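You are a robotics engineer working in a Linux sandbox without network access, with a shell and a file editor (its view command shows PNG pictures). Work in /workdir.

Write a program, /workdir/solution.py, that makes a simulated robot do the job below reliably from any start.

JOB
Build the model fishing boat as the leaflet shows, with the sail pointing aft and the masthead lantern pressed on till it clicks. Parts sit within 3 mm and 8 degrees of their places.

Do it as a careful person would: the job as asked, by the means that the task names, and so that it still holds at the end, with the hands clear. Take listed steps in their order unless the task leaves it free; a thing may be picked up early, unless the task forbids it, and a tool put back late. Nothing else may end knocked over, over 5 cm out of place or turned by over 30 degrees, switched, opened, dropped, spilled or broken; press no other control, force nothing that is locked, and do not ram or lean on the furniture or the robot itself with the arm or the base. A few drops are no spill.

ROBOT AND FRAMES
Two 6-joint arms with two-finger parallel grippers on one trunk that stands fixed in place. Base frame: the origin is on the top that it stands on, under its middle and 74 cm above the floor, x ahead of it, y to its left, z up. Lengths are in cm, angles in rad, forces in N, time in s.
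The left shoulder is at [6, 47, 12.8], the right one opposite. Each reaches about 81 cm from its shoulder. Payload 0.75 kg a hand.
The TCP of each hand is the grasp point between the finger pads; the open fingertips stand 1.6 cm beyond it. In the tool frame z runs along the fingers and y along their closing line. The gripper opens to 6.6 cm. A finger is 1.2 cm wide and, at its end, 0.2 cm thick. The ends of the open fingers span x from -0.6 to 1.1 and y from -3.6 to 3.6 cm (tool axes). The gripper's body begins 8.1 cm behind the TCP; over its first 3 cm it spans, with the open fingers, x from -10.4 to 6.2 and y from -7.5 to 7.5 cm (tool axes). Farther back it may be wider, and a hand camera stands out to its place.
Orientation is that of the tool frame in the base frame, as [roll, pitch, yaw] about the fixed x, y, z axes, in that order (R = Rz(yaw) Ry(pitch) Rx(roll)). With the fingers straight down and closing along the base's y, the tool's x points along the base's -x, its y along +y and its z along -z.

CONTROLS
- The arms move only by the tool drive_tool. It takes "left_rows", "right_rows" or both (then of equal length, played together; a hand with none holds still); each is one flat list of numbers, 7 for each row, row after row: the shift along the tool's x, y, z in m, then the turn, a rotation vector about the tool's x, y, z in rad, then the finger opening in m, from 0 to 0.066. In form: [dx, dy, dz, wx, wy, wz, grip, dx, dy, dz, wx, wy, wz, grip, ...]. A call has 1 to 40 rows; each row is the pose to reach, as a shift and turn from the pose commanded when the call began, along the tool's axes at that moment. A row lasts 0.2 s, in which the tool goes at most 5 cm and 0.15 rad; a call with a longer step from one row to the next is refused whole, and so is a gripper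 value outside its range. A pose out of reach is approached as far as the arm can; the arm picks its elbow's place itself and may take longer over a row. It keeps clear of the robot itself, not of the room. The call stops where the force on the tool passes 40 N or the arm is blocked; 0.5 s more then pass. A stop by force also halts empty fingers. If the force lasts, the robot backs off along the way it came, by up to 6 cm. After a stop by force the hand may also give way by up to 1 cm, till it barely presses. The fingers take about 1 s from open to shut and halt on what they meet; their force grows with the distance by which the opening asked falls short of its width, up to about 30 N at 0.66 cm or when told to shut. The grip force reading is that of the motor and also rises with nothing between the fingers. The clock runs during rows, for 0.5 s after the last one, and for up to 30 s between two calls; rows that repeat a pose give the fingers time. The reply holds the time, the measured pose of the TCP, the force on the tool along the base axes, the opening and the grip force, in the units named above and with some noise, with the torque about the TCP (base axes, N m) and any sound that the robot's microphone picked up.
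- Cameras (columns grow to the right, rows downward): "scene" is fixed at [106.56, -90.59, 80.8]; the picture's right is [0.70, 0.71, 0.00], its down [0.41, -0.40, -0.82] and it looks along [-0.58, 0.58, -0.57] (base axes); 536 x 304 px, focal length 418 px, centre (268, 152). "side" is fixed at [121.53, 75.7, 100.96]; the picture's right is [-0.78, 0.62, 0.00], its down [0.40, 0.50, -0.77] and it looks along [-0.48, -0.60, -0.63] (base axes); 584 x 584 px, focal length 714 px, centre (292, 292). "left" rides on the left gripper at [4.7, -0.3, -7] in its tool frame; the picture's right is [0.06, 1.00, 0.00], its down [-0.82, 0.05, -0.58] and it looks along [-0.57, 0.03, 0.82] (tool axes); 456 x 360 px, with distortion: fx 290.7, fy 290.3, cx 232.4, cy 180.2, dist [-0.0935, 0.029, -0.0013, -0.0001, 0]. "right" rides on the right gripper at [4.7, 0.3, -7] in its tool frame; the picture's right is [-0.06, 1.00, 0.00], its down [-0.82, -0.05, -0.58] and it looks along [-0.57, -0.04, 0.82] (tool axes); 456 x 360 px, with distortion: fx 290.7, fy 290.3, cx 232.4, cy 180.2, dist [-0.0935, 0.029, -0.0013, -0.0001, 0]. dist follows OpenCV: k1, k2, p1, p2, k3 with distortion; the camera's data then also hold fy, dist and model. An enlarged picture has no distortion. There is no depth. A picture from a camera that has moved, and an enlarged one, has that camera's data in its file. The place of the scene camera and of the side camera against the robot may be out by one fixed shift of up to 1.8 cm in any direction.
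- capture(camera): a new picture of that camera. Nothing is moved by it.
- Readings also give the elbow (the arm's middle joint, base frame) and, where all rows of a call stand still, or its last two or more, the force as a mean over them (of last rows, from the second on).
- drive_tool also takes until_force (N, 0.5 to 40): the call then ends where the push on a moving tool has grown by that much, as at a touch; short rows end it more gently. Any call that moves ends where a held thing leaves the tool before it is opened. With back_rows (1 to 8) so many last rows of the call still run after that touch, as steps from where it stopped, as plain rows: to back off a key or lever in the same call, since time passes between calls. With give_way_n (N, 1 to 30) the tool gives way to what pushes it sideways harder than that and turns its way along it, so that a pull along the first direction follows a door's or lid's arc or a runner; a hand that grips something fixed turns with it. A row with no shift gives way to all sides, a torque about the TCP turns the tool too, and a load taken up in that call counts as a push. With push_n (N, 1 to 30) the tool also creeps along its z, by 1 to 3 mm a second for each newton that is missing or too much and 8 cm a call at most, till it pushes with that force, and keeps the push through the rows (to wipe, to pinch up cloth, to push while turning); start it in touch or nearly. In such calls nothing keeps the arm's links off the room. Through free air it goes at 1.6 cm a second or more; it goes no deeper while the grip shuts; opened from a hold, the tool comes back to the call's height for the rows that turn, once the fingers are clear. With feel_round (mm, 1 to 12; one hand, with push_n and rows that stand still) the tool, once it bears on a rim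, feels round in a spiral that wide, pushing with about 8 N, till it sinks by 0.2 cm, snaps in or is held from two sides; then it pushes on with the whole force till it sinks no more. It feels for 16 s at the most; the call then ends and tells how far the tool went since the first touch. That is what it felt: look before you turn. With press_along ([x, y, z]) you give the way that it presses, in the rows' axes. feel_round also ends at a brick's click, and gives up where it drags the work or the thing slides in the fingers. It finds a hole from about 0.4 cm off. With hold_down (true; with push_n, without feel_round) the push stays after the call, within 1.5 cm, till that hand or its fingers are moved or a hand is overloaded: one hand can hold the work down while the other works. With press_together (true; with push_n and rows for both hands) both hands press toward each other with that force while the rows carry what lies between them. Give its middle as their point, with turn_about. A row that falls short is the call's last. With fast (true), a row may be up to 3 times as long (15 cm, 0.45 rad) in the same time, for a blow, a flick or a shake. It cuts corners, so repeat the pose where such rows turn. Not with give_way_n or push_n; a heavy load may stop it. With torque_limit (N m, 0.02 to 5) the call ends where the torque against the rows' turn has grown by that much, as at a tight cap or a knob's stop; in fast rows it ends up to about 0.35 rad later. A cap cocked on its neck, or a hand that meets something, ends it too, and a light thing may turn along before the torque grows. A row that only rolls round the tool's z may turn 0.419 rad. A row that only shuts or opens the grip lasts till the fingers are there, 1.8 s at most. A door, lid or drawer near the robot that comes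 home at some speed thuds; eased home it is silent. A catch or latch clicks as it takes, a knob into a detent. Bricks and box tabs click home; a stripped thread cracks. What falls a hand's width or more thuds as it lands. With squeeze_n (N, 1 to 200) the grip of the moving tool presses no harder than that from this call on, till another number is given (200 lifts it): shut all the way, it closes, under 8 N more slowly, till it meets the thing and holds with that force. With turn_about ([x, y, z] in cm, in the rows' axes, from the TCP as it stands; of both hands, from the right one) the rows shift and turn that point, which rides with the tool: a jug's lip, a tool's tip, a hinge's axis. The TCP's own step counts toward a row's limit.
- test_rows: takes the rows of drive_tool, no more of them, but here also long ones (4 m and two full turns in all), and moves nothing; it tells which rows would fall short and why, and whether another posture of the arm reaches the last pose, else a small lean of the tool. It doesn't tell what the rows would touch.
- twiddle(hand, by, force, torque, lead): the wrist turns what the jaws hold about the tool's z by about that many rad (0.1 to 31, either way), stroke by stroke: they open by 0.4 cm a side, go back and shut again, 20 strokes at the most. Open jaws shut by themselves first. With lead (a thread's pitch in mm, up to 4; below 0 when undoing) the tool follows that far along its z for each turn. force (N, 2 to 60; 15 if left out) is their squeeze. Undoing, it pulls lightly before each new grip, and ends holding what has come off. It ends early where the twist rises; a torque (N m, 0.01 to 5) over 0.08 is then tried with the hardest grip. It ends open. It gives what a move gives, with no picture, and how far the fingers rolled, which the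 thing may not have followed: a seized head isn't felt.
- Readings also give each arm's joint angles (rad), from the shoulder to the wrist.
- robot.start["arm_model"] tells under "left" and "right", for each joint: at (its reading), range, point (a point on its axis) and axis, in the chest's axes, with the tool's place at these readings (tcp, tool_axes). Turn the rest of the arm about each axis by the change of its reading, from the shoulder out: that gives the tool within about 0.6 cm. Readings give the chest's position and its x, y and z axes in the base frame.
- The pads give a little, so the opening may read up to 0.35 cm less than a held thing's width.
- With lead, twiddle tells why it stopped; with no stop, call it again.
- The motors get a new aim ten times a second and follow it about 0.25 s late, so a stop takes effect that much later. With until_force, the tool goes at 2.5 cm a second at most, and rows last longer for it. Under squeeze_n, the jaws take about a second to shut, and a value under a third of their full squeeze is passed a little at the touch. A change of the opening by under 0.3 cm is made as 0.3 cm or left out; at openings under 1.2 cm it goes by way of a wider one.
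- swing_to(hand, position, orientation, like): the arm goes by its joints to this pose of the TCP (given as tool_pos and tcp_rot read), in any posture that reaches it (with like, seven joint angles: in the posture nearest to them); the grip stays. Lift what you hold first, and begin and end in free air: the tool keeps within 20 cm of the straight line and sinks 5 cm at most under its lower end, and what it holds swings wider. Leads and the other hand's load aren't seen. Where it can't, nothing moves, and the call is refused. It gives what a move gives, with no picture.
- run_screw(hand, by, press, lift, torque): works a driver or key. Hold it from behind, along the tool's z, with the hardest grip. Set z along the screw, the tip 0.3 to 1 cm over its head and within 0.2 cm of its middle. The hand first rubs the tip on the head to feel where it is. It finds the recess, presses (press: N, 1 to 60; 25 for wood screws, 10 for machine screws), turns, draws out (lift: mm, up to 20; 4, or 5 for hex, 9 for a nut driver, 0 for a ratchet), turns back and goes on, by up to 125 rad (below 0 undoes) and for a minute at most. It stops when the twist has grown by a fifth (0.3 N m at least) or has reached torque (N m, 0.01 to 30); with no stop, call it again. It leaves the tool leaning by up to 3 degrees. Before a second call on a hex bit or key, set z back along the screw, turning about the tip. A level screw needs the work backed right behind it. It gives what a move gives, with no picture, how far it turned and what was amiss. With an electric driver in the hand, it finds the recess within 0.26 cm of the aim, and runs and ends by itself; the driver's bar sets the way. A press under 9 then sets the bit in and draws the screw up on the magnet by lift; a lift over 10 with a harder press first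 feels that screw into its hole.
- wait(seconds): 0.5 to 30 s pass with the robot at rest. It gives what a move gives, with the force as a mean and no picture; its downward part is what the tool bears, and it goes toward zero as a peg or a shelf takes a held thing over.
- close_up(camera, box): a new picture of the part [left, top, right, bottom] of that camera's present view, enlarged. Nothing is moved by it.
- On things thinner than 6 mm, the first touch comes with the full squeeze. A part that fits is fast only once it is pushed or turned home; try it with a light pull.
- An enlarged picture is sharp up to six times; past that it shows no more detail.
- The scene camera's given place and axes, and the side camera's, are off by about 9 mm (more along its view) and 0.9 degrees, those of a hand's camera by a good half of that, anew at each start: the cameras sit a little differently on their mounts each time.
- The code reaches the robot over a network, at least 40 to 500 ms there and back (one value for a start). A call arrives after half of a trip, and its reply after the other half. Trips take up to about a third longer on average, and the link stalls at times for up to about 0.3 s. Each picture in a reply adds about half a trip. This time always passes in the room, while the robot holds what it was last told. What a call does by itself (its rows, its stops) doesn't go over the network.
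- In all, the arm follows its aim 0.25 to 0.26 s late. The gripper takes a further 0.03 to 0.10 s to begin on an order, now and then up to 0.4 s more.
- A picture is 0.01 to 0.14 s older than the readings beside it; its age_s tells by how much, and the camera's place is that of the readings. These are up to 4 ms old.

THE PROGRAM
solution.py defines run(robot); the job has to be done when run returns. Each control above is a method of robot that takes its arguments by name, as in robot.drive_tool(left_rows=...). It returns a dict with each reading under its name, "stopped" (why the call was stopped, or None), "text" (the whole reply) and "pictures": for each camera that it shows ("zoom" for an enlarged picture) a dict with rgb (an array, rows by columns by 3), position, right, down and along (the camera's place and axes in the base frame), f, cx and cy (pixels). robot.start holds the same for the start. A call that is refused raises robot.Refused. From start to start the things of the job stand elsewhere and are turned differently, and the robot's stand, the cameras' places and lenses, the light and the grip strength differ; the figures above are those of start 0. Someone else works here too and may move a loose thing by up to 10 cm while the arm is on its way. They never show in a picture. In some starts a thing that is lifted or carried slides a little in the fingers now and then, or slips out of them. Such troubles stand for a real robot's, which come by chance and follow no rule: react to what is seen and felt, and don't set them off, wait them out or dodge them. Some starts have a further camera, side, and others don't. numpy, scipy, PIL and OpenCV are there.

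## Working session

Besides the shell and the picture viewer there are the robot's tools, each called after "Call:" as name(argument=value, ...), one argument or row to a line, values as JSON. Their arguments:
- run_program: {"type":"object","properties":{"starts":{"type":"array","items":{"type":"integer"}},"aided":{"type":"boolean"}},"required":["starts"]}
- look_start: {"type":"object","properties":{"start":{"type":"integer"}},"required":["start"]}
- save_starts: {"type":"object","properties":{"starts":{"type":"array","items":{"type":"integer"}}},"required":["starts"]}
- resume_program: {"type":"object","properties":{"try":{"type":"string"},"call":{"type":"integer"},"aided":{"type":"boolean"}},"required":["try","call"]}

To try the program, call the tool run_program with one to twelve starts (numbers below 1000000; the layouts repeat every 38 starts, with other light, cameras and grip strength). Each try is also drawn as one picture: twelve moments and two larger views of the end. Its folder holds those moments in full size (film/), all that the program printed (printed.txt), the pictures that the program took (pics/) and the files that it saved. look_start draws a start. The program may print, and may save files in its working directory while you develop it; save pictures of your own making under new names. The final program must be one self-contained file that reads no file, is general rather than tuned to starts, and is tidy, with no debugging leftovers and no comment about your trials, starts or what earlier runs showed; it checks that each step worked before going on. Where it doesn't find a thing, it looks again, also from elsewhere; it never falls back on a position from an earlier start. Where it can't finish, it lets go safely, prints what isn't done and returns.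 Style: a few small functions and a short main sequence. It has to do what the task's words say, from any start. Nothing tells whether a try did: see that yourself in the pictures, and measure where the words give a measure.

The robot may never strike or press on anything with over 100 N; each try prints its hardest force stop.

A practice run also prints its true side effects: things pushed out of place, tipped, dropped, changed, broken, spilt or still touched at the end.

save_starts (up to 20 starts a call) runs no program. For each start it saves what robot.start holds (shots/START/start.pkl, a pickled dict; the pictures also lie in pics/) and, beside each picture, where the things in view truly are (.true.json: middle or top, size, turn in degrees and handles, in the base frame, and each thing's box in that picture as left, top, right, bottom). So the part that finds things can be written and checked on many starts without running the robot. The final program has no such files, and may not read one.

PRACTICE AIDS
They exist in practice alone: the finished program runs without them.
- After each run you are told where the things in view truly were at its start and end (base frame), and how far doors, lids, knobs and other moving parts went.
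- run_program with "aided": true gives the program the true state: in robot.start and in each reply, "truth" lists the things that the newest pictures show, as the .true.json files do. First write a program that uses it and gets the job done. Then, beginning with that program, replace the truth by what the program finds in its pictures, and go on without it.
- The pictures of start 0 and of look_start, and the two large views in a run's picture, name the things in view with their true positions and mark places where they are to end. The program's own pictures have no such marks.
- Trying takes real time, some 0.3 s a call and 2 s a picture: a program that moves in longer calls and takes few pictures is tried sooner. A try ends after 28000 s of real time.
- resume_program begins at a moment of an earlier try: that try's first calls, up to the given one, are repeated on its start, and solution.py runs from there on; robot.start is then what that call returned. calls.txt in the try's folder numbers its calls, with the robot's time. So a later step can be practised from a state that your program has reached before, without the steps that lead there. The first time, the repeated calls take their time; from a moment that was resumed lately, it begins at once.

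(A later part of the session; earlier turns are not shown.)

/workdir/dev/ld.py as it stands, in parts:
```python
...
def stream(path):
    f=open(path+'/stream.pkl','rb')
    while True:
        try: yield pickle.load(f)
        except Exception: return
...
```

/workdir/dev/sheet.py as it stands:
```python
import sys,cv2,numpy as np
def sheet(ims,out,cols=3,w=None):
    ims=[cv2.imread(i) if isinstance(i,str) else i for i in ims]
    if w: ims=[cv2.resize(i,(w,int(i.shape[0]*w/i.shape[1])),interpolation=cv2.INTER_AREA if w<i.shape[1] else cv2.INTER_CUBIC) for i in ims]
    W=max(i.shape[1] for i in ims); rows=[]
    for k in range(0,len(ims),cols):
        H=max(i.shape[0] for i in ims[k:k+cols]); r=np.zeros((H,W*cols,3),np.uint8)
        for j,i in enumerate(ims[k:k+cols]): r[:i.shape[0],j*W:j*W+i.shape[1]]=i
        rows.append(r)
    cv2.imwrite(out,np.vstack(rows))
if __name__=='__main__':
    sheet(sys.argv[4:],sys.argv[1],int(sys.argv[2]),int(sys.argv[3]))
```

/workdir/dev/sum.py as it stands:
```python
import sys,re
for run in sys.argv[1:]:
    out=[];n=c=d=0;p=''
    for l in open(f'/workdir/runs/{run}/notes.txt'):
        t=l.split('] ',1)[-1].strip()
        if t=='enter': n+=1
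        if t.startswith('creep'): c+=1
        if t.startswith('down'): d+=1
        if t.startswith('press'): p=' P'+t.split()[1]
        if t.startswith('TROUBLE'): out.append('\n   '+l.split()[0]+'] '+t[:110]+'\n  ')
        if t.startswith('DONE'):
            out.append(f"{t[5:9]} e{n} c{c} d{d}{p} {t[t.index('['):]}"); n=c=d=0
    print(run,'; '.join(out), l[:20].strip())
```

Call:
run_program(
  starts=[19,2,7],
  aided=true,
)

```text
start 19: the program ran to its end; ended at 842 s after 472 calls; force stops 0; side effects: none; picture: runs/018_start19/film.png
truly, at the start (base frame, cm): model boat hull middle [54.0, -9.6, 6.2], turned -3.0 degrees; cabin block middle [44.6, -41.9, 1.7], turned 92.0 degrees; wheelhouse block middle [44.3, -32.9, 1.9], turned 92.0 degrees; wheelhouse roof middle [53.1, -41.6, 1.7], turned 92.0 degrees; boat funnel middle [52.3, -32.6, 3.1], turned 92.0 degrees; red side lantern middle [61.2, -43.3, 1.4], turned 92.0 degrees; green side lantern middle [61.0, -37.8, 1.4], turned 92.0 degrees; model lifebuoy middle [60.8, -31.8, 1.0], turned 92.0 degrees; foremast middle [45.2, 22.6, 6.5], turned 90.0 degrees; mizzen sail middle [45.2, 31.2, 6.0], turned 90.0 degrees; hatch cover middle [53.7, 23.1, 1.4], turned 90.0 degrees; model capstan middle [53.7, 32.6, 1.8], turned 90.0 degrees; lookout barrel middle [62.2, 23.1, 1.2], turned 90.0 degrees; masthead lantern middle [62.2, 32.6, 1.6], turned 90.0 degrees; boat leaflet middle [23.3, -16.6, 13.3], turned 82.0 degrees; teal parts tray middle [53.7, 27.6, 1.2], turned 90.0 degrees
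truly, at the end (base frame, cm): model boat hull middle [46.1, 0.8, 6.2], turned 66.0 degrees; cabin block middle [44.3, -3.3, 7.4], turned 67.0 degrees; wheelhouse block middle [44.3, -3.3, 10.0], turned 67.0 degrees; wheelhouse roof middle [44.2, -3.4, 12.6], turned 66.0 degrees; boat funnel middle [42.1, -8.3, 8.8], turned 134.0 degrees; red side lantern middle [43.5, -0.8, 13.5], turned 143.0 degrees; green side lantern middle [46.6, -2.2, 13.5], turned 148.0 degrees; model lifebuoy middle [43.6, -4.8, 13.1], turned 129.0 degrees; foremast middle [49.1, 7.5, 12.2], turned 73.0 degrees; mizzen sail middle [39.7, -13.8, 11.7], turned 66.0 degrees; hatch cover middle [47.1, 3.0, 7.2], turned 66.0 degrees; model capstan middle [50.7, 11.3, 7.5], turned 50.0 degrees; lookout barrel middle [60.6, 28.2, 1.2], turned 93.0 degrees; masthead lantern middle [62.2, 32.6, 1.6], turned 90.0 degrees; teal parts tray middle [52.5, -37.6, 0.6], turned 92.0 degrees; boat leaflet middle [23.3, -16.6, 13.3], turned 82.0 degrees
Trouble: the barrel is not seen where it should be
).ndim
           ~~~~~~~^^^
ValueError: setting an array element with a sequence. The requested array has an inhomogeneous shape after 1 dimensions. The detected shape was (2,) + inhomogeneous part.

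start 2: the program ran to its end; ended at 1169 s after 565 calls; force stops 1, the hardest at 40 N; side effects: none; picture: runs/018_start2/film.png
truly, at the start (base frame, cm): model boat hull middle [49.4, -7.8, 6.2], turned -7.0 degrees; cabin block middle [44.5, -36.7, 1.7], turned 86.0 degrees; wheelhouse block middle [45.2, -27.7, 1.9], turned 86.0 degrees; wheelhouse roof middle [53.0, -37.3, 1.7], turned 86.0 degrees; boat funnel middle [53.2, -28.3, 3.1], turned 86.0 degrees; red side lantern middle [60.8, -39.9, 1.4], turned 86.0 degrees; green side lantern middle [61.2, -34.4, 1.4], turned 86.0 degrees; model lifebuoy middle [61.7, -28.4, 1.0], turned 86.0 degrees; foremast middle [43.6, 21.8, 6.5], turned 90.0 degrees; mizzen sail middle [43.6, 30.3, 6.0], turned 90.0 degrees; hatch cover middle [52.1, 22.2, 1.4], turned 90.0 degrees; model capstan middle [52.1, 31.7, 1.8], turned 90.0 degrees; lookout barrel middle [60.6, 22.2, 1.2], turned 90.0 degrees; masthead lantern middle [60.6, 31.7, 1.6], turned 90.0 degrees; boat leaflet middle [18.9, -0.4, 13.3], turned 98.0 degrees; teal parts tray middle [52.1, 26.7, 1.2], turned 90.0 degrees
truly, at the end (base frame, cm): model boat hull middle [41.2, 1.3, 6.2], turned 67.0 degrees; cabin block middle [39.4, -2.9, 7.4], turned 67.0 degrees; wheelhouse block middle [39.4, -2.9, 10.0], turned 67.0 degrees; wheelhouse roof middle [39.4, -2.9, 12.6], turned 67.0 degrees; boat funnel middle [37.3, -7.8, 8.8], turned 137.0 degrees; red side lantern middle [38.6, -0.3, 13.5], turned 130.0 degrees; green side lantern middle [41.8, -1.6, 13.5], turned 99.0 degrees; model lifebuoy middle [38.8, -4.3, 13.1], turned 123.0 degrees; foremast middle [44.1, 8.1, 12.2], turned 83.0 degrees; mizzen sail middle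 [35.0, -13.3, 11.7], turned 67.0 degrees; hatch cover middle [42.1, 3.5, 7.2], turned 67.0 degrees; model capstan middle [45.7, 11.9, 7.5], turned 44.0 degrees; lookout barrel middle [44.1, 8.1, 14.9], turned 78.0 degrees; masthead lantern middle [44.1, 8.1, 18.4], turned 60.0 degrees; teal parts tray middle [52.8, -33.3, 0.6], turned 86.0 degrees; teal parts tray middle [52.1, 26.8, 1.2], turned 90.0 degrees
Trouble: stopped in row 4 (left hand): the force on the tool passed its limit at 40 N (the readings are from after the stop)
).ndim
           ~~~~~~~^^^
ValueError: setting an array element with a sequence. The requested array has an inhomogeneous shape after 1 dimensions. The detected shape was (2,) + inhomogeneous part.

start 7: the program ran to its end; ended at 888 s after 553 calls; force stops 0; side effects: none; picture: runs/018_start7/film.png
truly, at the start (base frame, cm): model boat hull middle [49.0, -5.0, 6.2], turned 90.0 degrees; cabin block middle [44.5, -40.6, 1.7], turned 88.0 degrees; wheelhouse block middle [44.8, -31.6, 1.9], turned 88.0 degrees; wheelhouse roof middle [53.0, -40.9, 1.7], turned 88.0 degrees; boat funnel middle [52.8, -31.9, 3.1], turned 88.0 degrees; red side lantern middle [60.9, -43.1, 1.4], turned 88.0 degrees; green side lantern middle [61.1, -37.6, 1.4], turned 88.0 degrees; model lifebuoy middle [61.3, -31.6, 1.0], turned 88.0 degrees; foremast middle [44.8, 23.4, 6.5], turned 95.0 degrees; mizzen sail middle [44.1, 31.9, 6.0], turned 95.0 degrees; hatch cover middle [53.2, 24.5, 1.4], turned 95.0 degrees; model capstan middle [52.4, 34.0, 1.8], turned 95.0 degrees; lookout barrel middle [61.7, 25.2, 1.2], turned 95.0 degrees; masthead lantern middle [60.9, 34.7, 1.6], turned 95.0 degrees; boat leaflet middle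 [20.3, -8.5, 13.3], turned 79.0 degrees; teal parts tray middle [52.8, 29.0, 1.2], turned 95.0 degrees
truly, at the end (base frame, cm): model boat hull middle [41.2, 3.1, 6.2], turned 82.0 degrees; cabin block middle [40.6, -1.3, 7.4], turned 82.0 degrees; wheelhouse block middle [40.6, -1.3, 10.0], turned 82.0 degrees; wheelhouse roof middle [40.6, -1.3, 12.6], turned 83.0 degrees; boat funnel middle [39.8, -6.7, 8.8], turned 155.0 degrees; red side lantern middle [39.2, 1.0, 13.5], turned 143.0 degrees; green side lantern middle [42.5, 0.6, 13.5], turned 109.0 degrees; model lifebuoy middle [40.5, -2.8, 13.1], turned 124.0 degrees; foremast middle [42.2, 10.5, 12.2], turned 84.0 degrees; mizzen sail middle [39.0, -12.6, 11.7], turned 82.0 degrees; hatch cover middle [41.5, 5.5, 7.2], turned 82.0 degrees; model capstan middle [42.8, 14.5, 7.5], turned 31.0 degrees; lookout barrel middle [42.2, 10.5, 14.9], turned 64.0 degrees; masthead lantern middle [42.2, 10.5, 18.4], turned 69.0 degrees; teal parts tray middle [52.6, -36.9, 0.6], turned 88.0 degrees; teal parts tray middle [52.8, 29.0, 1.2], turned 95.0 degrees
The boat is built.
```

```bash
cd /workdir; python dev/sum.py 018_start19 018_start2 018_start7; for r in 19 2 7; do grep "berth\|hull" runs/018_start$r/notes.txt | grep -v look| cut -c1-150; echo; done;  grep -B14 -A3 TROUBLE runs/018_start19/notes.txt | cut -c1-200; grep  "press" -A1 runs/018_start{2,7}/notes.txt -h| cut -c1-200
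```

```text
018_start19 cabi e1 c8 d1 [.01 -.02 .03 -.12 .11]; whee e2 c3 d1 [.03 .01 .02 -.01 -.04]; roof e1 c2 d1 [-.05 -.01 .00 -.15 .11]; red  e1 c3 d1 [-.02 .02 -.00 -.94 .45]; gree e1 c4 d1 [-.04 -.03 -.02 -.93 .31]; life e1 c3 d1 [-.05 -.00 -.02 .27 -.64]; funn e1 c3 d1 [-.01 .02 -.01 -.12 -.18]; sail e1 c4 d1 [.07 -.03 .04 .10 -2.53]; hatc e2 c3 d1 [.02 .02 -.00 -.15 .31]; caps e1 c4 d1 [-.00 .02 .01 .10 .01]; fore e1 c2 d1 [.00 .01 .02 .04 -.13]; 
   [461] TROUBLE the barrel is not seen where it should be
   [472 1352 194] end
018_start2 cabi e1 c13 d1 [-.05 .03 .04 .23 .18]; whee e1 c3 d1 [-.02 .03 .02 -.40 .15]; roof e1 c3 d1 [-.02 .01 .01 .03 .20]; red  e1 c2 d1 [-.05 .03 -.01 -.48 .40]; gree e2 c2 d1 [-.00 -.01 .01 -.30 -.33]; life e1 c6 d1 [-.01 .02 -.01 .06 .44]; funn e1 c2 d1 [-.01 .02 -.01 -.10 -.07]; sail e2 c3 d1 [.04 -.02 .00 -.27 -2.06]; hatc e1 c4 d1 [-.01 -.02 -.00 -.11 .36]; caps e1 c2 d1 [.01 .03 .00 .14 -.04]; fore e1 c2 d1 [.00 .03 -.04 .41 -.22]; barr e1 c3 d1 [.00 .10 -.00 -.85 .41]; mast e1 c6 d1 [.00 .03 .16 -.23 .11]; 
   [554] TROUBLE stopped in row 4 (left hand): the force on the tool passed its limit at 40 N (the readings are from af
   [565 2102 217] end
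018_start7 cabi e1 c5 d1 [-.02 -.01 .03 -.12 .08]; whee e1 c3 d1 [.01 -.01 .02 .05 .07]; roof e1 c2 d1 [-.04 .03 .02 .17 .32]; red  e3 c6 d1 [-.03 .03 -.03 .14 .59]; gree e1 c3 d1 [.01 .03 -.01 .06 .45]; life e2 c2 d1 [-.02 -.02 -.02 .14 .12]; funn e1 c2 d1 [-.03 .02 .02 -.26 -.15]; sail e2 c2 d1 [.06 .01 .03 -.12 -2.31]; hatc e1 c3 d1 [-.02 -.01 .02 .28 1.02]; caps e1 c4 d1 [-.01 -.02 -.01 .14 -.08]; fore e1 c2 d1 [-.04 -.01 -.01 -.07 -.15]; barr e1 c3 d1 [-.01 .02 -.04 .31 .03]; mast e1 c7 d1 [-.00 .02 .11 .16 -.13]; pres e0 c4 d0 P26.0 [.04 -.03 -.02 -.41 -.50] [553 1563 233] end
[29 151 46] berth inf 6.04 2.88
[29 151 46] hull right 3.45 42.0 [49.86 -7.14] 17.27
[47 203 52] hull found 0.77 [50.79 -8.12] 15.28
[47 209 58] berth inf 5.81 3.45
[47 209 58] hull left 3.45 58.0 [46.10 2.33] 65.28
[69 322 62] hull found 0.78 [45.95 2.11] 65.93
[69 330 69] berth 3.44 3.44 3.24
[470 1350 193] hull found 0.78 [45.94 2.00] 65.98

[28 158 47] berth inf 4.13 2.1
[28 158 47] hull right 4.45 50.0 [43.53 1.38] 63.12
[55 270 53] hull found 0.79 [43.26 .78] 58.38
[55 276 59] berth inf 2.57 1.71
[55 276 59] hull left 3.45 20.0 [41.63 .59] 68.38
[71 322 63] hull found 0.78 [41.98 .95] 66.61
[71 330 69] berth 1.45 1.45 1.45
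[563 2099 217] hull found 0.77 [42.08 .92] 66.62

[29 147 47] berth inf 2.46 1.02
[29 147 47] hull left 4.45 42.0 [39.98 2.04] 79.47
[47 207 51] hull found 0.77 [40.67 2.23] 81.57
[47 213 58] berth 1.83 1.83 1.19

[442 1258 184]   offset [.07 .08 2.62 .37 .07 .13]
[443 1262 184]   gap [.02 .05 -.38 -.00 .06 .49]
[443 1262 184]  enter
[447 1272 186]   look foremast 0.77 0.83 0.79 hand [.03 .01 .01 .10 .02 .10] thing [.02 .01 .02 -.00 .75 .17]
[447 1273 186]   offset [.00 -.03 1.44 .37 -.06 -.14]
[447 1273 186]  down 2
[451 1297 188]   look foremast 0.76 0.83 0.79 hand [-.00 -.00 -.01 -.12 .02 -.07] thing [.02 .00 -.02 .15 1.70 .12]
[451 1297 188]   offset [.01 .02 .08 1.42 -.23 -.10]
[457 1324 190]   look foremast 0.77 0.84 0.8 hand [.00 .00 .01 .01 -.03 -.05] thing [.02 .06 -.07 -1.15 .03 -.52]
[457 1324 190] DONE foremast [.00 .01 .02 .04 -.13]
[457 1324 190] CHECKPOINT barrel
[457 1324 190]   plan left 2.56
[457 1324 190] PICK barrel left 28.0 28.01 2.6
[461 1336 192]   look barrel 0.12 0.0 0.54 hand [.03 -.06 .01 .29 .24 .08] thing [-.02 .18 -.00 -.00 .01 .09]
[461 1336 192] TROUBLE the barrel is not seen where it should be
[470 1350 193] hull found 0.78 [45.94 2.00] 65.98
[472 1352 194] Traceback (most recent call last):
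[536 1856 215] press 0.0 [.06 .07 -.34] [9.7, -9.2, 1.2]
[537 1858 215] press 2.0 [.01 -.06 -.26] [5.9, -5.9, 0.8]
[538 1862 215] press 4.0 [.09 -.04 -.19] [11.5, -13.0, 8.5]
[539 1871 215] press 6.0 [.13 -.08 -.18] [6.0, -4.6, 3.8]
[540 1881 215] press 8.0 [.09 -.15 -.20] [6.3, -6.3, 8.7]
[541 1891 215] press 10.0 [.07 -.11 -.18] [2.4, -0.3, 7.0]
[542 1902 216] press 12.0 [.18 -.14 -.16] [8.8, -8.6, 15.0]
[543 1912 216] press 14.0 [.15 -.16 -.16] [6.4, -6.4, 15.8]
[544 1924 216] press 16.0 [.14 -.08 -.14] [3.7, -2.8, 15.1]
[545 1938 216] press 18.0 [.16 -.11 -.13] [0.8, -1.0, 16.2]
[546 1949 216] press 20.0 [.03 -.02 -.06] [6.4, -6.4, 21.5]
[547 1963 216] press 22.0 [.01 -.02 -.05] [4.3, -5.4, 23.9]
[548 1980 216] press 24.0 [.10 -.03 -.08] [4.4, -3.6, 24.2]
[549 1994 216] press 26.0 [.07 -.06 -.07] [4.0, -6.3, 26.4]
[550 2005 216] press 28.0 [.08 -.09 -.00] [-3.8, 3.1, 25.7]
[551 2015 216] press 30.0 [.13 -.15 -.00] [-6.3, 6.7, 24.9]
[552 2027 216] press 32.0 [.06 -.09 -.00] [3.0, -3.7, 33.3]
[553 2040 216] press 34.0 [.07 -.01 .01] [-3.7, 4.3, 30.6]
[554 2052 216] TEXT drive_tool ['stopped in row 4 (left hand): the force on the tool passed its limit at 40 N (the readings are from after the stop); the commanded pose is now the measured one']
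--
[524 1436 225] press 0.0 [.01 .06 -.22] [11.3, -12.1, 5.3]
[525 1442 225] press 2.0 [.11 -.07 -.18] [3.0, -2.5, 0.4]
[526 1448 225] press 4.0 [.19 -.00 -.21] [4.0, -4.1, 3.6]
[527 1454 225] press 6.0 [.14 -.05 -.17] [4.9, -4.2, 6.4]
[528 1460 225] press 8.0 [.11 -.07 -.17] [4.4, -3.6, 8.0]
[529 1466 225] press 10.0 [.11 -.06 -.14] [0.0, -0.4, 7.0]
[530 1472 225] press 12.0 [.14 -.13 -.10] [-2.1, 1.8, 8.5]
[531 1478 225] press 14.0 [.09 -.13 -.08] [4.2, -4.2, 15.8]
[532 1485 225] press 16.0 [.06 -.13 -.08] [0.7, -1.4, 14.7]
[533 1491 225] press 18.0 [.12 -.06 -.06] [1.1, -2.4, 17.7]
[534 1498 225] press 20.0 [.08 -.11 -.06] [1.4, -1.2, 19.5]
[535 1505 225] press 22.0 [.13 -.10 -.05] [-2.1, 3.3, 19.4]
[536 1513 225] press 24.0 [.11 -.12 -.04] [-4.8, 5.5, 18.8]
[537 1520 225] press 26.0 [.04 -.09 -.04] [5.2, -4.8, 29.3]
[538 1527 225] TEXT drive_tool ['heard: snap']
--
[544 1544 227] DONE pressed [.04 -.03 -.02 -.41 -.50]
[549 1556 230] inspect [.83 .78 .74 .67 .75 .68 .73 .73 .80 .81 .74 .79 .80] [.05 .04 .03 .04 .06 .03 .03 .05 .01 .02 .02 .07 .04]
```

```bash
cd /workdir && grep -n "TEXT" runs/018_start2/notes.txt | cut -c1-200; sed -n '/CHECKPOINT masthead/,$p' runs/018_start2/notes.txt | grep -v "press " | cut -c1-170 | head -50; grep -h "TEXT" runs/016*/notes.txt runs/017*/notes.txt | cut -c1-120 | head -30; ls runs/018_start2 | grep -v "fit_\|state"; ls runs/018_start2/film; tail -25 runs/018_start2/calls.txt | cut -c1-150
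```

```text
395:[554 2052 216] TEXT drive_tool ['stopped in row 4 (left hand): the force on the tool passed its limit at 40 N (the readings are from after the stop); the commanded pose is now the measured one']
397:[558 2087 216] TEXT drive_tool ['heard: snap']
[490 1695 203] CHECKPOINT masthead lantern
[490 1696 203]   plan left 1.87
[490 1696 203] PICK masthead lantern left 20.0 19.98 1.6
[494 1706 204]   look masthead lantern 0.78 0.0 0.73 hand [.03 -.03 -.01 .07 .16 .33] thing [.01 -.04 -.00 -.00 -.00 .06]
[496 1709 204]   look masthead lantern 0.8 0.0 0.77 hand [-.24 .04 -.07 -.06 .06 .10] thing [-.24 .02 -.00 -.00 .00 -.11]
[496 1709 204]    creep [-.11 -.18 -.31 .04 -.03 -.76]
[497 1711 204]    creep [.14 -.03 .09 .36 -.10 -.36]
[498 1712 204]    creep [.12 -.06 .09 .07 -.04 .23]
[499 1713 204]    creep [.06 -.12 .13 .11 .07 -.22]
[500 1714 204]    creep [.10 -.04 .05 .16 -.12 .21]
[501 1715 204]    creep [.07 -.00 .04 .35 -.10 -.02]
[502 1716 204]  grip 1.46 1.6 33.2
[503 1718 204]   look masthead lantern 0.69 0.0 0.74 hand [.06 -.02 -.01 .15 -.05 -.00] thing [.01 -.04 .05 .09 -.26 .10]
[508 1735 206]   look masthead lantern 0.75 0.84 0.77 hand [.04 -.02 .03 -.02 .03 .01] thing [-.02 -.00 .06 -.08 .60 .09]
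[508 1736 206]   offset [-.05 -.28 2.96 .73 .02 -.36]
[512 1747 208]   look masthead lantern 0.72 0.84 0.77 hand [-.00 .03 .00 .02 -.08 -.05] thing [.00 .00 .00 -.07 .04 -.01]
[512 1747 208]   offset [.06 -.03 1.77 .05 -.19 -.05]
[513 1752 208]   gap [.04 -.12 -.36 -.26 -.30 -.51]
[513 1752 208]  enter
[517 1771 210]   look masthead lantern 0.72 0.84 0.77 hand [-.03 .00 -.00 .05 -.01 .09] thing [.00 -.00 -.00 .08 -.07 -.05]
[517 1771 210]   offset [.00 .01 .51 -.19 -.07 .33]
[517 1771 210]  down 2
[521 1804 212]   look masthead lantern 0.71 0.85 0.78 hand [.03 -.01 .01 -.05 .03 -.09] thing [.00 .00 -.01 .10 -.02 -.06]
[521 1804 212]   offset [.00 .03 .15 .08 .18 -.17]
[527 1841 213]   look masthead lantern 0.8 0.84 0.77 hand [-.05 -.08 .00 -.26 .32 -.05] thing [.03 .06 -.02 -.14 -.25 .08]
[527 1841 214] DONE masthead lantern [.00 .03 .16 -.23 .11]
[531 1848 215]   look masthead lantern 0.79 0.84 0.77 hand [.05 .09 -.00 .24 -.23 .04] thing [-.01 -.00 .00 .26 -.03 -.01]
[533 1852 215]    creep [-.04 .05 -.38 .05 -.05 -.15]
[534 1854 215]    creep [.05 -.06 -.26 -.23 -.18 -.19]
[535 1855 215]    creep [.02 .06 .05 .05 -.05 .09]
[554 2052 216] TEXT drive_tool ['stopped in row 4 (left hand): the force on the tool passed its limit at 40 N (the readings are from after the stop); the commanded pose i
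[554 2052 216] TROUBLE stopped in row 4 (left hand): the force on the tool passed its limit at 40 N (the readings are from after the stop)
[558 2087 216] TEXT drive_tool ['heard: snap']
[563 2099 217] hull found 0.77 [42.08 .92] 66.62
[565 2102 217] Traceback (most recent call last):
    return a.ndim
           ^^^^^^
AttributeError: 'tuple' object has no attribute 'ndim'

During handling of the above exception, another exception occurred:

Traceback (most recent call last):
  File "solution.py", line 1677, in run
    try: _run(_Rec(robot))
         ~~~~^^^^^^^^^^^^^
  File "solution.py", line 1618, in run
    mount(bench, part)
    ~~~~~^^^^^^^^^^^^^
  File "solution.py", line 1583, in mount
[40 238 46] TEXT drive_tool ['stopped in row 40 (left hand): the held thing left the tool; the commanded pose is now the
[64 289 52] TEXT drive_tool ['stopped in row 16 (left hand): the held thing left the tool; the commanded pose is now the
[533 1703 219] TEXT drive_tool ['heard: snap']
[478 1766 209] TEXT drive_tool ['heard: snap']
[463 1468 201] TEXT drive_tool ['heard: snap']
[40 230 46] TEXT drive_tool ['stops so far: 1, the hardest at 40 N', 'stopped in row 6 (left hand): the force on the too
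[41 232 46] TEXT drive_tool ['stops so far: 1, the hardest at 40 N']
[42 233 46] TEXT drive_tool ['stops so far: 1, the hardest at 40 N']
[43 235 46] TEXT drive_tool ['stops so far: 1, the hardest at 40 N']
[49 249 49] TEXT drive_tool ['stops so far: 1, the hardest at 40 N']
[50 250 49] TEXT drive_tool ['stops so far: 1, the hardest at 40 N']
[51 258 50] TEXT drive_tool ['stops so far: 1, the hardest at 40 N']
[52 261 50] TEXT drive_tool ['stops so far: 1, the hardest at 40 N']
[56 267 51] TEXT drive_tool ['stops so far: 1, the hardest at 40 N']
[58 269 52] TEXT drive_tool ['stops so far: 1, the hardest at 40 N']
[59 270 52] TEXT drive_tool ['stops so far: 1, the hardest at 40 N']
[60 271 52] TEXT drive_tool ['stops so far: 1, the hardest at 40 N']
[61 272 52] TEXT drive_tool ['stops so far: 1, the hardest at 40 N']
[63 277 52] TEXT drive_tool ['stops so far: 1, the hardest at 40 N']
[64 280 52] TEXT drive_tool ['stops so far: 2, the hardest at 40 N', 'stopped in row 7 (left hand): the force on the too
[65 281 52] TEXT drive_tool ['stops so far: 2, the hardest at 40 N']
[66 282 52] TEXT drive_tool ['stops so far: 2, the hardest at 40 N']
[67 285 52] TEXT drive_tool ['stops so far: 2, the hardest at 40 N']
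[73 300 56] TEXT drive_tool ['stops so far: 2, the hardest at 40 N']
[74 303 56] TEXT drive_tool ['stops so far: 2, the hardest at 40 N']
[75 312 57] TEXT drive_tool ['stops so far: 2, the hardest at 40 N']
[76 313 57] TEXT drive_tool ['stops so far: 2, the hardest at 40 N']
[80 320 59] TEXT drive_tool ['stops so far: 2, the hardest at 40 N']
[82 323 59] TEXT drive_tool ['stops so far: 2, the hardest at 40 N']
[83 324 59] TEXT drive_tool ['stops so far: 2, the hardest at 40 N']
calls.txt
film
film.png
notes.txt
pics
printed.txt
solution.py
stream.pkl
00_0s.png
01_54s.png
02_102s.png
03_149s.png
04_212s.png
05_281s.png
06_392s.png
07_490s.png
08_606s.png
09_761s.png
10_1051s.png
11_1169s.png
541 1125.8 s drive_tool
542 1127.5 s drive_tool
543 1129.2 s drive_tool
544 1131.0 s drive_tool
545 1132.7 s drive_tool
546 1134.4 s drive_tool
547 1136.1 s drive_tool
548 1137.9 s drive_tool
549 1139.7 s drive_tool
550 1141.5 s drive_tool
551 1143.1 s drive_tool
552 1144.8 s drive_tool
553 1146.7 s drive_tool
554 1148.2 s drive_tool
555 1149.5 s drive_tool
556 1150.9 s drive_tool
557 1152.2 s swing_to
558 1153.5 s drive_tool
559 1155.2 s drive_tool
560 1164.0 s drive_tool
561 1165.2 s swing_to
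562 1165.6 s close_up
563 1166.2 s close_up
564 1168.1 s close_up
565 1168.7 s close_up
```

View /workdir/runs/018_start2/film.png

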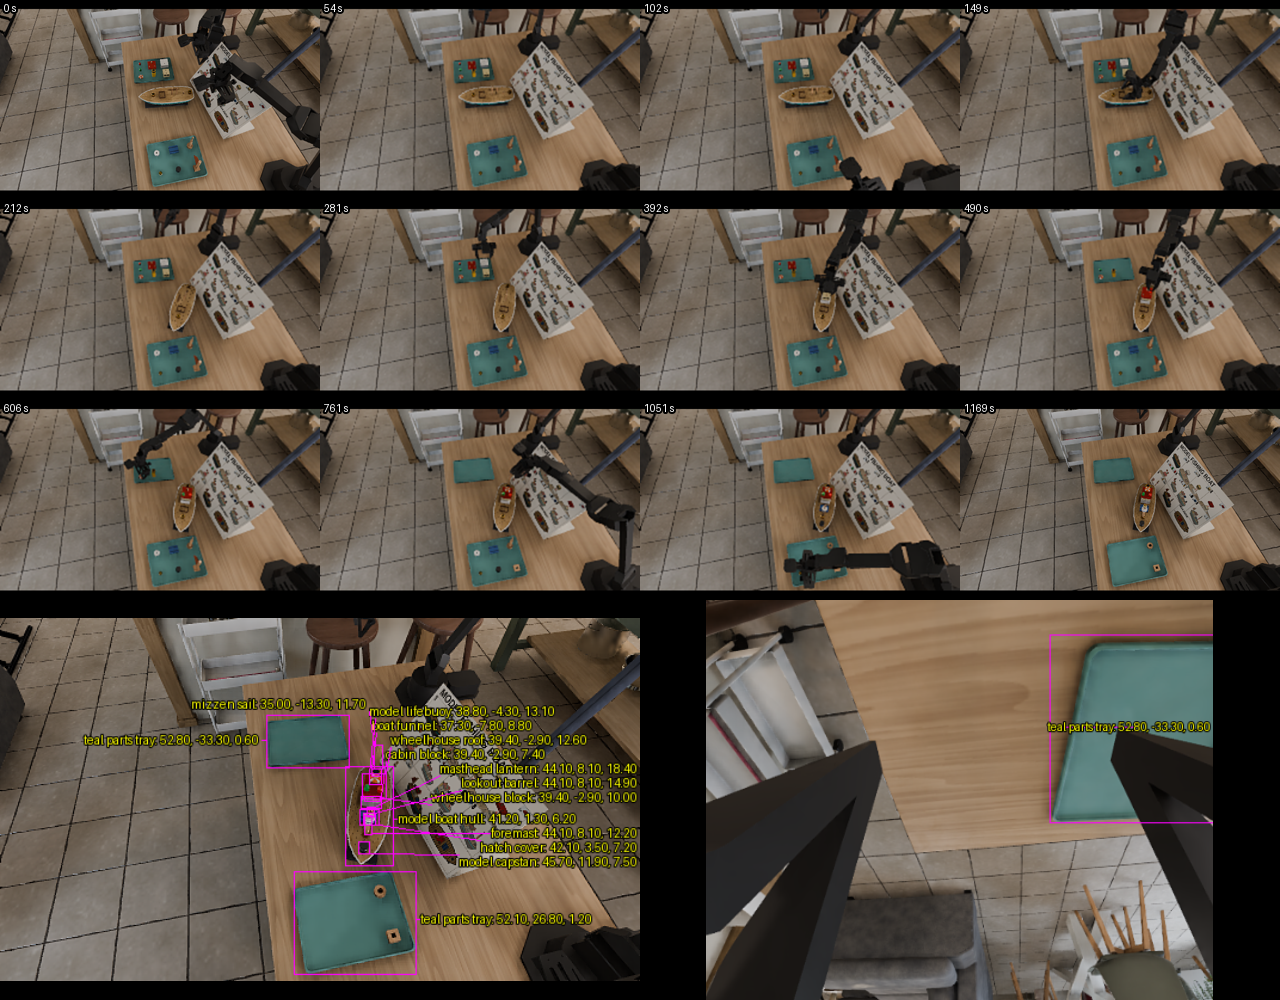

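```bash
cd /workdir && cat > dev/t31.py <<'E'
from ld import *
run,a,b=sys.argv[1],int(sys.argv[2]),int(sys.argv[3]); side=(sys.argv+['left'])[4]
for n,(name,kw,r) in enumerate(stream('runs/'+run)):
    if a<=n<=b:
        t=[(x['name'][:8],x['centre']) for x in r.get('truth') or [] if x['name'] in('masthead lantern','foremast')]
        print(n,name,list(kw)[:1],r.get('time_s'),r.get(side+'_tool_pos'),r.get(side+'_contact_force'),r.get(side+'_gripper_width'),r.get('heard'),t[:2])
E
python dev/t31.py 018_start2 518 566; python dev/t31.py 018_start7 505 545 | grep "masthead\|snap"
```

```text
518 drive_tool ['left_rows'] 1088.3 [44.11, 8.44, 19.81] [3.6, -4.3, 1.1] 1.46 None [('foremast', [44.1, 8.0, 12.2]), ('masthead', [44.1, 8.0, 18.5])]
519 capture ['camera'] None None None None None [('foremast', [44.1, 8.0, 12.2]), ('masthead', [44.1, 8.0, 18.5])]
520 close_up ['camera'] None None None None None [('foremast', [44.1, 8.0, 12.2]), ('masthead', [44.1, 8.0, 18.5])]
521 close_up ['camera'] None None None None None [('foremast', [44.1, 8.0, 12.2]), ('masthead', [44.1, 8.0, 18.5])]
522 drive_tool ['left_rows'] 1093.3 [44.15, 8.4, 19.83] [13.6, -13.4, 4.7] 1.46 None [('foremast', [44.1, 8.0, 12.2]), ('masthead', [44.1, 7.9, 18.5])]
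523 drive_tool ['left_rows'] 1095.9 [44.16, 8.42, 19.81] [8.0, -7.4, 0.4] 3.67 None [('foremast', [44.1, 8.1, 12.2]), ('masthead', [44.0, 8.0, 18.5])]
524 drive_tool ['left_rows'] 1098.8 [44.11, 8.45, 22.84] [-10.8, 10.4, -5.5] 3.67 None [('foremast', [44.1, 8.1, 12.2]), ('masthead', [44.1, 8.0, 18.5])]
525 capture ['camera'] None None None None None [('foremast', [44.1, 8.1, 12.2]), ('masthead', [44.1, 8.0, 18.5])]
526 close_up ['camera'] None None None None None [('foremast', [44.1, 8.1, 12.2]), ('masthead', [44.1, 8.0, 18.5])]
527 close_up ['camera'] None None None None None [('foremast', [44.1, 8.1, 12.2]), ('masthead', [44.1, 8.0, 18.5])]
528 drive_tool ['left_rows'] 1104.3 [44.36, 8.44, 23.69] [-11.4, 12.8, -7.6] 3.67 None [('foremast', [44.1, 8.1, 12.2]), ('masthead', [44.1, 8.0, 18.5])]
529 capture ['camera'] None None None None None [('foremast', [44.1, 8.1, 12.2]), ('masthead', [44.1, 8.0, 18.5])]
530 close_up ['camera'] None None None None None [('foremast', [44.1, 8.1, 12.2]), ('masthead', [44.1, 8.0, 18.5])]
531 close_up ['camera'] None None None None None [('foremast', [44.1, 8.1, 12.2]), ('masthead', [44.1, 8.0, 18.5])]
532 drive_tool ['left_rows'] 1109.4 [44.4, 8.44, 23.61] [-11.7, 12.6, -7.1] 0.0 None [('foremast', [44.1, 8.1, 12.2]), ('masthead', [44.1, 8.0, 18.5])]
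533 drive_tool ['left_rows'] 1111.9 [44.37, 8.25, 22.0] [12.5, -14.5, 4.6] 0.0 None [('foremast', [44.1, 8.1, 12.2]), ('masthead', [44.1, 8.0, 18.5])]
534 drive_tool ['left_rows'] 1113.5 [44.28, 8.35, 21.88] [6.4, -5.7, 0.8] 0.0 None [('foremast', [44.1, 8.1, 12.2]), ('masthead', [44.1, 8.0, 18.5])]
535 drive_tool ['left_rows'] 1115.0 [44.31, 8.24, 21.57] [14.2, -14.4, 5.6] 0.0 None [('foremast', [44.1, 8.1, 12.2]), ('masthead', [44.1, 8.0, 18.5])]
536 drive_tool ['left_rows'] 1117.1 [44.28, 8.26, 21.45] [9.7, -9.2, 1.2] 0.0 None [('foremast', [44.1, 8.1, 12.2]), ('masthead', [44.1, 8.0, 18.5])]
537 drive_tool ['left_rows'] 1118.8 [44.32, 8.38, 21.37] [5.9, -5.9, 0.8] 0.0 None [('foremast', [44.1, 8.1, 12.2]), ('masthead', [44.1, 8.0, 18.5])]
538 drive_tool ['left_rows'] 1120.5 [44.25, 8.36, 21.3] [11.5, -13.0, 8.5] 0.0 None [('foremast', [44.0, 8.1, 12.2]), ('masthead', [44.0, 8.0, 18.5])]
539 drive_tool ['left_rows'] 1122.2 [44.21, 8.4, 21.29] [6.0, -4.6, 3.8] 0.0 None [('foremast', [44.0, 8.1, 12.2]), ('masthead', [44.0, 8.1, 18.5])]
540 drive_tool ['left_rows'] 1124.0 [44.25, 8.46, 21.31] [6.3, -6.3, 8.7] 0.0 None [('foremast', [44.0, 8.1, 12.2]), ('masthead', [44.0, 8.1, 18.5])]
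541 drive_tool ['left_rows'] 1125.8 [44.26, 8.43, 21.29] [2.4, -0.3, 7.0] 0.0 None [('foremast', [44.0, 8.1, 12.2]), ('masthead', [44.0, 8.1, 18.5])]
542 drive_tool ['left_rows'] 1127.5 [44.15, 8.46, 21.27] [8.8, -8.6, 15.0] 0.0 None [('foremast', [44.0, 8.1, 12.2]), ('masthead', [43.9, 8.1, 18.4])]
543 drive_tool ['left_rows'] 1129.2 [44.18, 8.48, 21.27] [6.4, -6.4, 15.8] 0.0 None [('foremast', [44.0, 8.1, 12.2]), ('masthead', [44.0, 8.1, 18.4])]
544 drive_tool ['left_rows'] 1131.0 [44.19, 8.41, 21.25] [3.7, -2.8, 15.1] 0.0 None [('foremast', [44.1, 8.0, 12.2]), ('masthead', [44.0, 8.0, 18.4])]
545 drive_tool ['left_rows'] 1132.7 [44.17, 8.43, 21.24] [0.8, -1.0, 16.2] 0.0 None [('foremast', [44.1, 8.0, 12.2]), ('masthead', [44.0, 8.0, 18.4])]
546 drive_tool ['left_rows'] 1134.4 [44.3, 8.35, 21.17] [6.4, -6.4, 21.5] 0.0 None [('foremast', [44.1, 8.0, 12.2]), ('masthead', [44.1, 7.9, 18.4])]
547 drive_tool ['left_rows'] 1136.1 [44.31, 8.35, 21.16] [4.3, -5.4, 23.9] 0.0 None [('foremast', [44.1, 8.0, 12.2]), ('masthead', [44.2, 7.9, 18.4])]
548 drive_tool ['left_rows'] 1137.9 [44.23, 8.36, 21.19] [4.4, -3.6, 24.2] 0.0 None [('foremast', [44.1, 8.0, 12.2]), ('masthead', [44.1, 7.9, 18.4])]
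549 drive_tool ['left_rows'] 1139.7 [44.26, 8.39, 21.18] [4.0, -6.3, 26.4] 0.0 None [('foremast', [44.1, 8.0, 12.1]), ('masthead', [44.1, 7.9, 18.4])]
550 drive_tool ['left_rows'] 1141.5 [44.24, 8.42, 21.11] [-3.8, 3.1, 25.7] 0.0 None [('foremast', [44.1, 8.0, 12.1]), ('masthead', [44.1, 7.9, 18.3])]
551 drive_tool ['left_rows'] 1143.1 [44.2, 8.47, 21.11] [-6.3, 6.7, 24.9] 0.0 None [('foremast', [44.1, 8.0, 12.1]), ('masthead', [44.1, 8.0, 18.3])]
552 drive_tool ['left_rows'] 1144.8 [44.26, 8.41, 21.11] [3.0, -3.7, 33.3] 0.0 None [('foremast', [44.1, 8.0, 12.1]), ('masthead', [44.2, 7.9, 18.3])]
553 drive_tool ['left_rows'] 1146.7 [44.25, 8.34, 21.09] [-3.7, 4.3, 30.6] 0.0 None [('foremast', [44.1, 8.0, 12.1]), ('masthead', [44.1, 7.9, 18.3])]
554 drive_tool ['left_rows'] 1148.2 [44.22, 8.31, 21.12] [4.0, -4.8, 4.1] 0.02 None [('foremast', [44.1, 7.9, 12.2]), ('masthead', [44.1, 7.8, 18.4])]
555 drive_tool ['right_rows'] 1149.5 [44.22, 8.31, 21.12] [2.0, -3.2, 3.8] 0.0 None [('foremast', [44.1, 7.9, 12.2]), ('masthead', [44.1, 7.8, 18.4])]
556 drive_tool ['right_rows'] 1150.9 [44.22, 8.31, 21.12] [2.0, -2.2, 3.4] 0.0 None [('foremast', [44.1, 7.9, 12.2]), ('masthead', [44.1, 7.8, 18.4])]
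557 swing_to ['hand'] 1152.2 [44.22, 8.31, 21.12] [1.9, -2.8, 3.1] 0.0 None [('foremast', [44.1, 7.9, 12.2]), ('masthead', [44.1, 7.8, 18.4])]
558 drive_tool ['left_rows'] 1153.5 [44.2, 8.37, 21.78] [1.4, -2.5, -5.2] 0.0 snap [('foremast', [44.1, 8.1, 12.2]), ('masthead', [44.1, 8.1, 18.4])]
559 drive_tool ['left_rows'] 1155.2 [44.17, 8.39, 22.13] [10.3, -10.0, 2.1] 2.21 None [('foremast', [44.1, 8.1, 12.2]), ('masthead', [44.1, 8.1, 18.4])]
560 drive_tool ['left_rows'] 1164.0 [30.89, 52.73, 26.72] [7.8, 1.0, 4.0] 2.21 None [('foremast', [44.1, 8.1, 12.2]), ('masthead', [44.1, 8.1, 18.4])]
561 swing_to ['hand'] 1165.2 [31.77, 52.6, 25.95] [-6.2, -1.8, -4.1] 2.21 None [('foremast', [44.1, 8.1, 12.2]), ('masthead', [44.1, 8.1, 18.4])]
562 close_up ['camera'] None None None None None [('foremast', [44.1, 8.1, 12.2]), ('masthead', [44.1, 8.1, 18.4])]
563 close_up ['camera'] None None None None None [('foremast', [44.1, 8.1, 12.2]), ('masthead', [44.1, 8.1, 18.4])]
564 close_up ['camera'] None None None None None [('foremast', [44.1, 8.1, 12.2]), ('masthead', [44.1, 8.1, 18.4])]
565 close_up ['camera'] None None None None None [('foremast', [44.1, 8.1, 12.2]), ('masthead', [44.1, 8.1, 18.4])]
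505 drive_tool ['left_rows'] 826.1 [41.92, 10.51, 19.92] [10.4, -11.1, 6.1] 1.44 None [('foremast', [42.1, 10.5, 12.2]), ('masthead', [42.0, 10.5, 18.5])]
506 capture ['camera'] None None None None None [('foremast', [42.1, 10.5, 12.2]), ('masthead', [42.0, 10.5, 18.5])]
507 close_up ['camera'] None None None None None [('foremast', [42.1, 10.5, 12.2]), ('masthead', [42.0, 10.5, 18.5])]
508 close_up ['camera'] None None None None None [('foremast', [42.1, 10.5, 12.2]), ('masthead', [42.0, 10.5, 18.5])]
509 drive_tool ['left_rows'] 829.3 [41.89, 10.5, 19.95] [8.9, -8.7, 1.2] 1.44 None [('foremast', [42.1, 10.5, 12.2]), ('masthead', [42.0, 10.5, 18.5])]
510 drive_tool ['left_rows'] 830.3 [41.91, 10.57, 19.84] [7.1, -7.2, 0.7] 3.65 None [('foremast', [42.2, 10.5, 12.2]), ('masthead', [42.2, 10.5, 18.5])]
511 drive_tool ['left_rows'] 832.9 [41.92, 10.55, 22.82] [-9.0, 10.3, -7.0] 3.65 None [('foremast', [42.2, 10.5, 12.2]), ('masthead', [42.2, 10.5, 18.5])]
512 capture ['camera'] None None None None None [('foremast', [42.2, 10.5, 12.2]), ('masthead', [42.2, 10.5, 18.5])]
513 close_up ['camera'] None None None None None [('foremast', [42.2, 10.5, 12.2]), ('masthead', [42.2, 10.5, 18.5])]
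514 close_up ['camera'] None None None None None [('foremast', [42.2, 10.5, 12.2]), ('masthead', [42.2, 10.5, 18.5])]
515 drive_tool ['left_rows'] 837.4 [42.22, 10.34, 23.67] [9.0, -9.2, 1.6] 3.65 None [('foremast', [42.2, 10.5, 12.2]), ('masthead', [42.2, 10.5, 18.5])]
516 capture ['camera'] None None None None None [('foremast', [42.2, 10.5, 12.2]), ('masthead', [42.2, 10.5, 18.5])]
517 close_up ['camera'] None None None None None [('foremast', [42.2, 10.5, 12.2]), ('masthead', [42.2, 10.5, 18.5])]
518 close_up ['camera'] None None None None None [('foremast', [42.2, 10.5, 12.2]), ('masthead', [42.2, 10.5, 18.5])]
519 drive_tool ['left_rows'] 841.0 [42.25, 10.46, 23.63] [0.8, -1.1, -4.0] 0.0 None [('foremast', [42.2, 10.5, 12.2]), ('masthead', [42.2, 10.5, 18.5])]
520 drive_tool ['left_rows'] 843.2 [42.31, 10.41, 22.16] [12.0, -11.2, 4.3] 0.0 None [('foremast', [42.2, 10.5, 12.2]), ('masthead', [42.2, 10.5, 18.5])]
521 drive_tool ['left_rows'] 844.6 [42.24, 10.39, 21.96] [5.1, -5.5, 0.0] 0.0 None [('foremast', [42.2, 10.5, 12.2]), ('masthead', [42.2, 10.5, 18.5])]
522 drive_tool ['left_rows'] 845.8 [42.25, 10.35, 21.95] [7.6, -7.5, 2.0] 0.0 None [('foremast', [42.2, 10.5, 12.2]), ('masthead', [42.2, 10.5, 18.5])]
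523 drive_tool ['left_rows'] 847.0 [42.21, 10.34, 21.75] [11.7, -11.1, 4.6] 0.0 None [('foremast', [42.2, 10.5, 12.2]), ('masthead', [42.2, 10.5, 18.5])]
524 drive_tool ['left_rows'] 848.8 [42.27, 10.29, 21.44] [11.3, -12.1, 5.3] 0.0 None [('foremast', [42.2, 10.5, 12.2]), ('masthead', [42.2, 10.4, 18.5])]
525 drive_tool ['left_rows'] 850.2 [42.17, 10.41, 21.4] [3.0, -2.5, 0.4] 0.0 None [('foremast', [42.2, 10.5, 12.2]), ('masthead', [42.1, 10.5, 18.5])]
526 drive_tool ['left_rows'] 851.5 [42.09, 10.35, 21.43] [4.0, -4.1, 3.6] 0.0 None [('foremast', [42.1, 10.5, 12.2]), ('masthead', [42.1, 10.5, 18.5])]
527 drive_tool ['left_rows'] 852.9 [42.14, 10.39, 21.39] [4.9, -4.2, 6.4] 0.0 None [('foremast', [42.2, 10.5, 12.2]), ('masthead', [42.1, 10.5, 18.5])]
528 drive_tool ['left_rows'] 854.3 [42.16, 10.41, 21.39] [4.4, -3.6, 8.0] 0.0 None [('foremast', [42.2, 10.5, 12.2]), ('masthead', [42.1, 10.6, 18.5])]
529 drive_tool ['left_rows'] 855.7 [42.16, 10.4, 21.36] [0.0, -0.4, 7.0] 0.0 None [('foremast', [42.2, 10.5, 12.2]), ('masthead', [42.1, 10.5, 18.4])]
530 drive_tool ['left_rows'] 857.1 [42.13, 10.47, 21.32] [-2.1, 1.8, 8.5] 0.0 None [('foremast', [42.2, 10.5, 12.2]), ('masthead', [42.1, 10.6, 18.4])]
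531 drive_tool ['left_rows'] 858.5 [42.18, 10.47, 21.3] [4.2, -4.2, 15.8] 0.0 None [('foremast', [42.2, 10.5, 12.2]), ('masthead', [42.2, 10.5, 18.4])]
532 drive_tool ['left_rows'] 859.9 [42.21, 10.47, 21.3] [0.7, -1.4, 14.7] 0.0 None [('foremast', [42.2, 10.5, 12.2]), ('masthead', [42.2, 10.6, 18.4])]
533 drive_tool ['left_rows'] 861.3 [42.14, 10.41, 21.28] [1.1, -2.4, 17.7] 0.0 None [('foremast', [42.2, 10.4, 12.2]), ('masthead', [42.1, 10.5, 18.4])]
534 drive_tool ['left_rows'] 862.7 [42.18, 10.46, 21.28] [1.4, -1.2, 19.5] 0.0 None [('foremast', [42.2, 10.4, 12.2]), ('masthead', [42.2, 10.5, 18.4])]
535 drive_tool ['left_rows'] 864.1 [42.14, 10.45, 21.27] [-2.1, 3.3, 19.4] 0.0 None [('foremast', [42.2, 10.4, 12.2]), ('masthead', [42.1, 10.5, 18.4])]
536 drive_tool ['left_rows'] 865.5 [42.15, 10.46, 21.26] [-4.8, 5.5, 18.8] 0.0 None [('foremast', [42.2, 10.4, 12.2]), ('masthead', [42.2, 10.5, 18.4])]
537 drive_tool ['left_rows'] 866.9 [42.21, 10.44, 21.26] [5.2, -4.8, 29.3] 0.0 None [('foremast', [42.2, 10.4, 12.1]), ('masthead', [42.2, 10.5, 18.4])]
538 drive_tool ['left_rows'] 868.2 [42.22, 10.42, 21.19] [6.0, -5.6, 32.1] 0.0 snap [('foremast', [42.2, 10.4, 12.1]), ('masthead', [42.2, 10.5, 18.3])]
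539 drive_tool ['left_rows'] 870.4 [42.72, 9.87, 21.67] [-4.2, 3.7, -1.9] 0.0 None [('foremast', [42.2, 10.5, 12.2]), ('masthead', [42.2, 10.4, 18.4])]
540 drive_tool ['left_rows'] 873.1 [42.72, 9.91, 24.62] [-10.7, 10.3, -6.5] 0.0 None [('foremast', [42.2, 10.5, 12.2]), ('masthead', [42.2, 10.5, 18.4])]
541 drive_tool ['left_rows'] 874.9 [42.68, 9.85, 24.63] [-9.4, 10.5, -6.6] 6.05 None [('foremast', [42.2, 10.5, 12.2]), ('masthead', [42.2, 10.5, 18.4])]
542 capture ['camera'] None None None None None [('foremast', [42.2, 10.5, 12.2]), ('masthead', [42.2, 10.5, 18.4])]
543 close_up ['camera'] None None None None None [('foremast', [42.2, 10.5, 12.2]), ('masthead', [42.2, 10.5, 18.4])]
544 close_up ['camera'] None None None None None [('foremast', [42.2, 10.5, 12.2]), ('masthead', [42.2, 10.5, 18.4])]
545 drive_tool ['left_rows'] 884.2 [32.23, 53.41, 26.58] [8.3, 0.9, 3.5] 6.59 None [('foremast', [42.2, 10.5, 12.2]), ('masthead', [42.2, 10.5, 18.4])]
```

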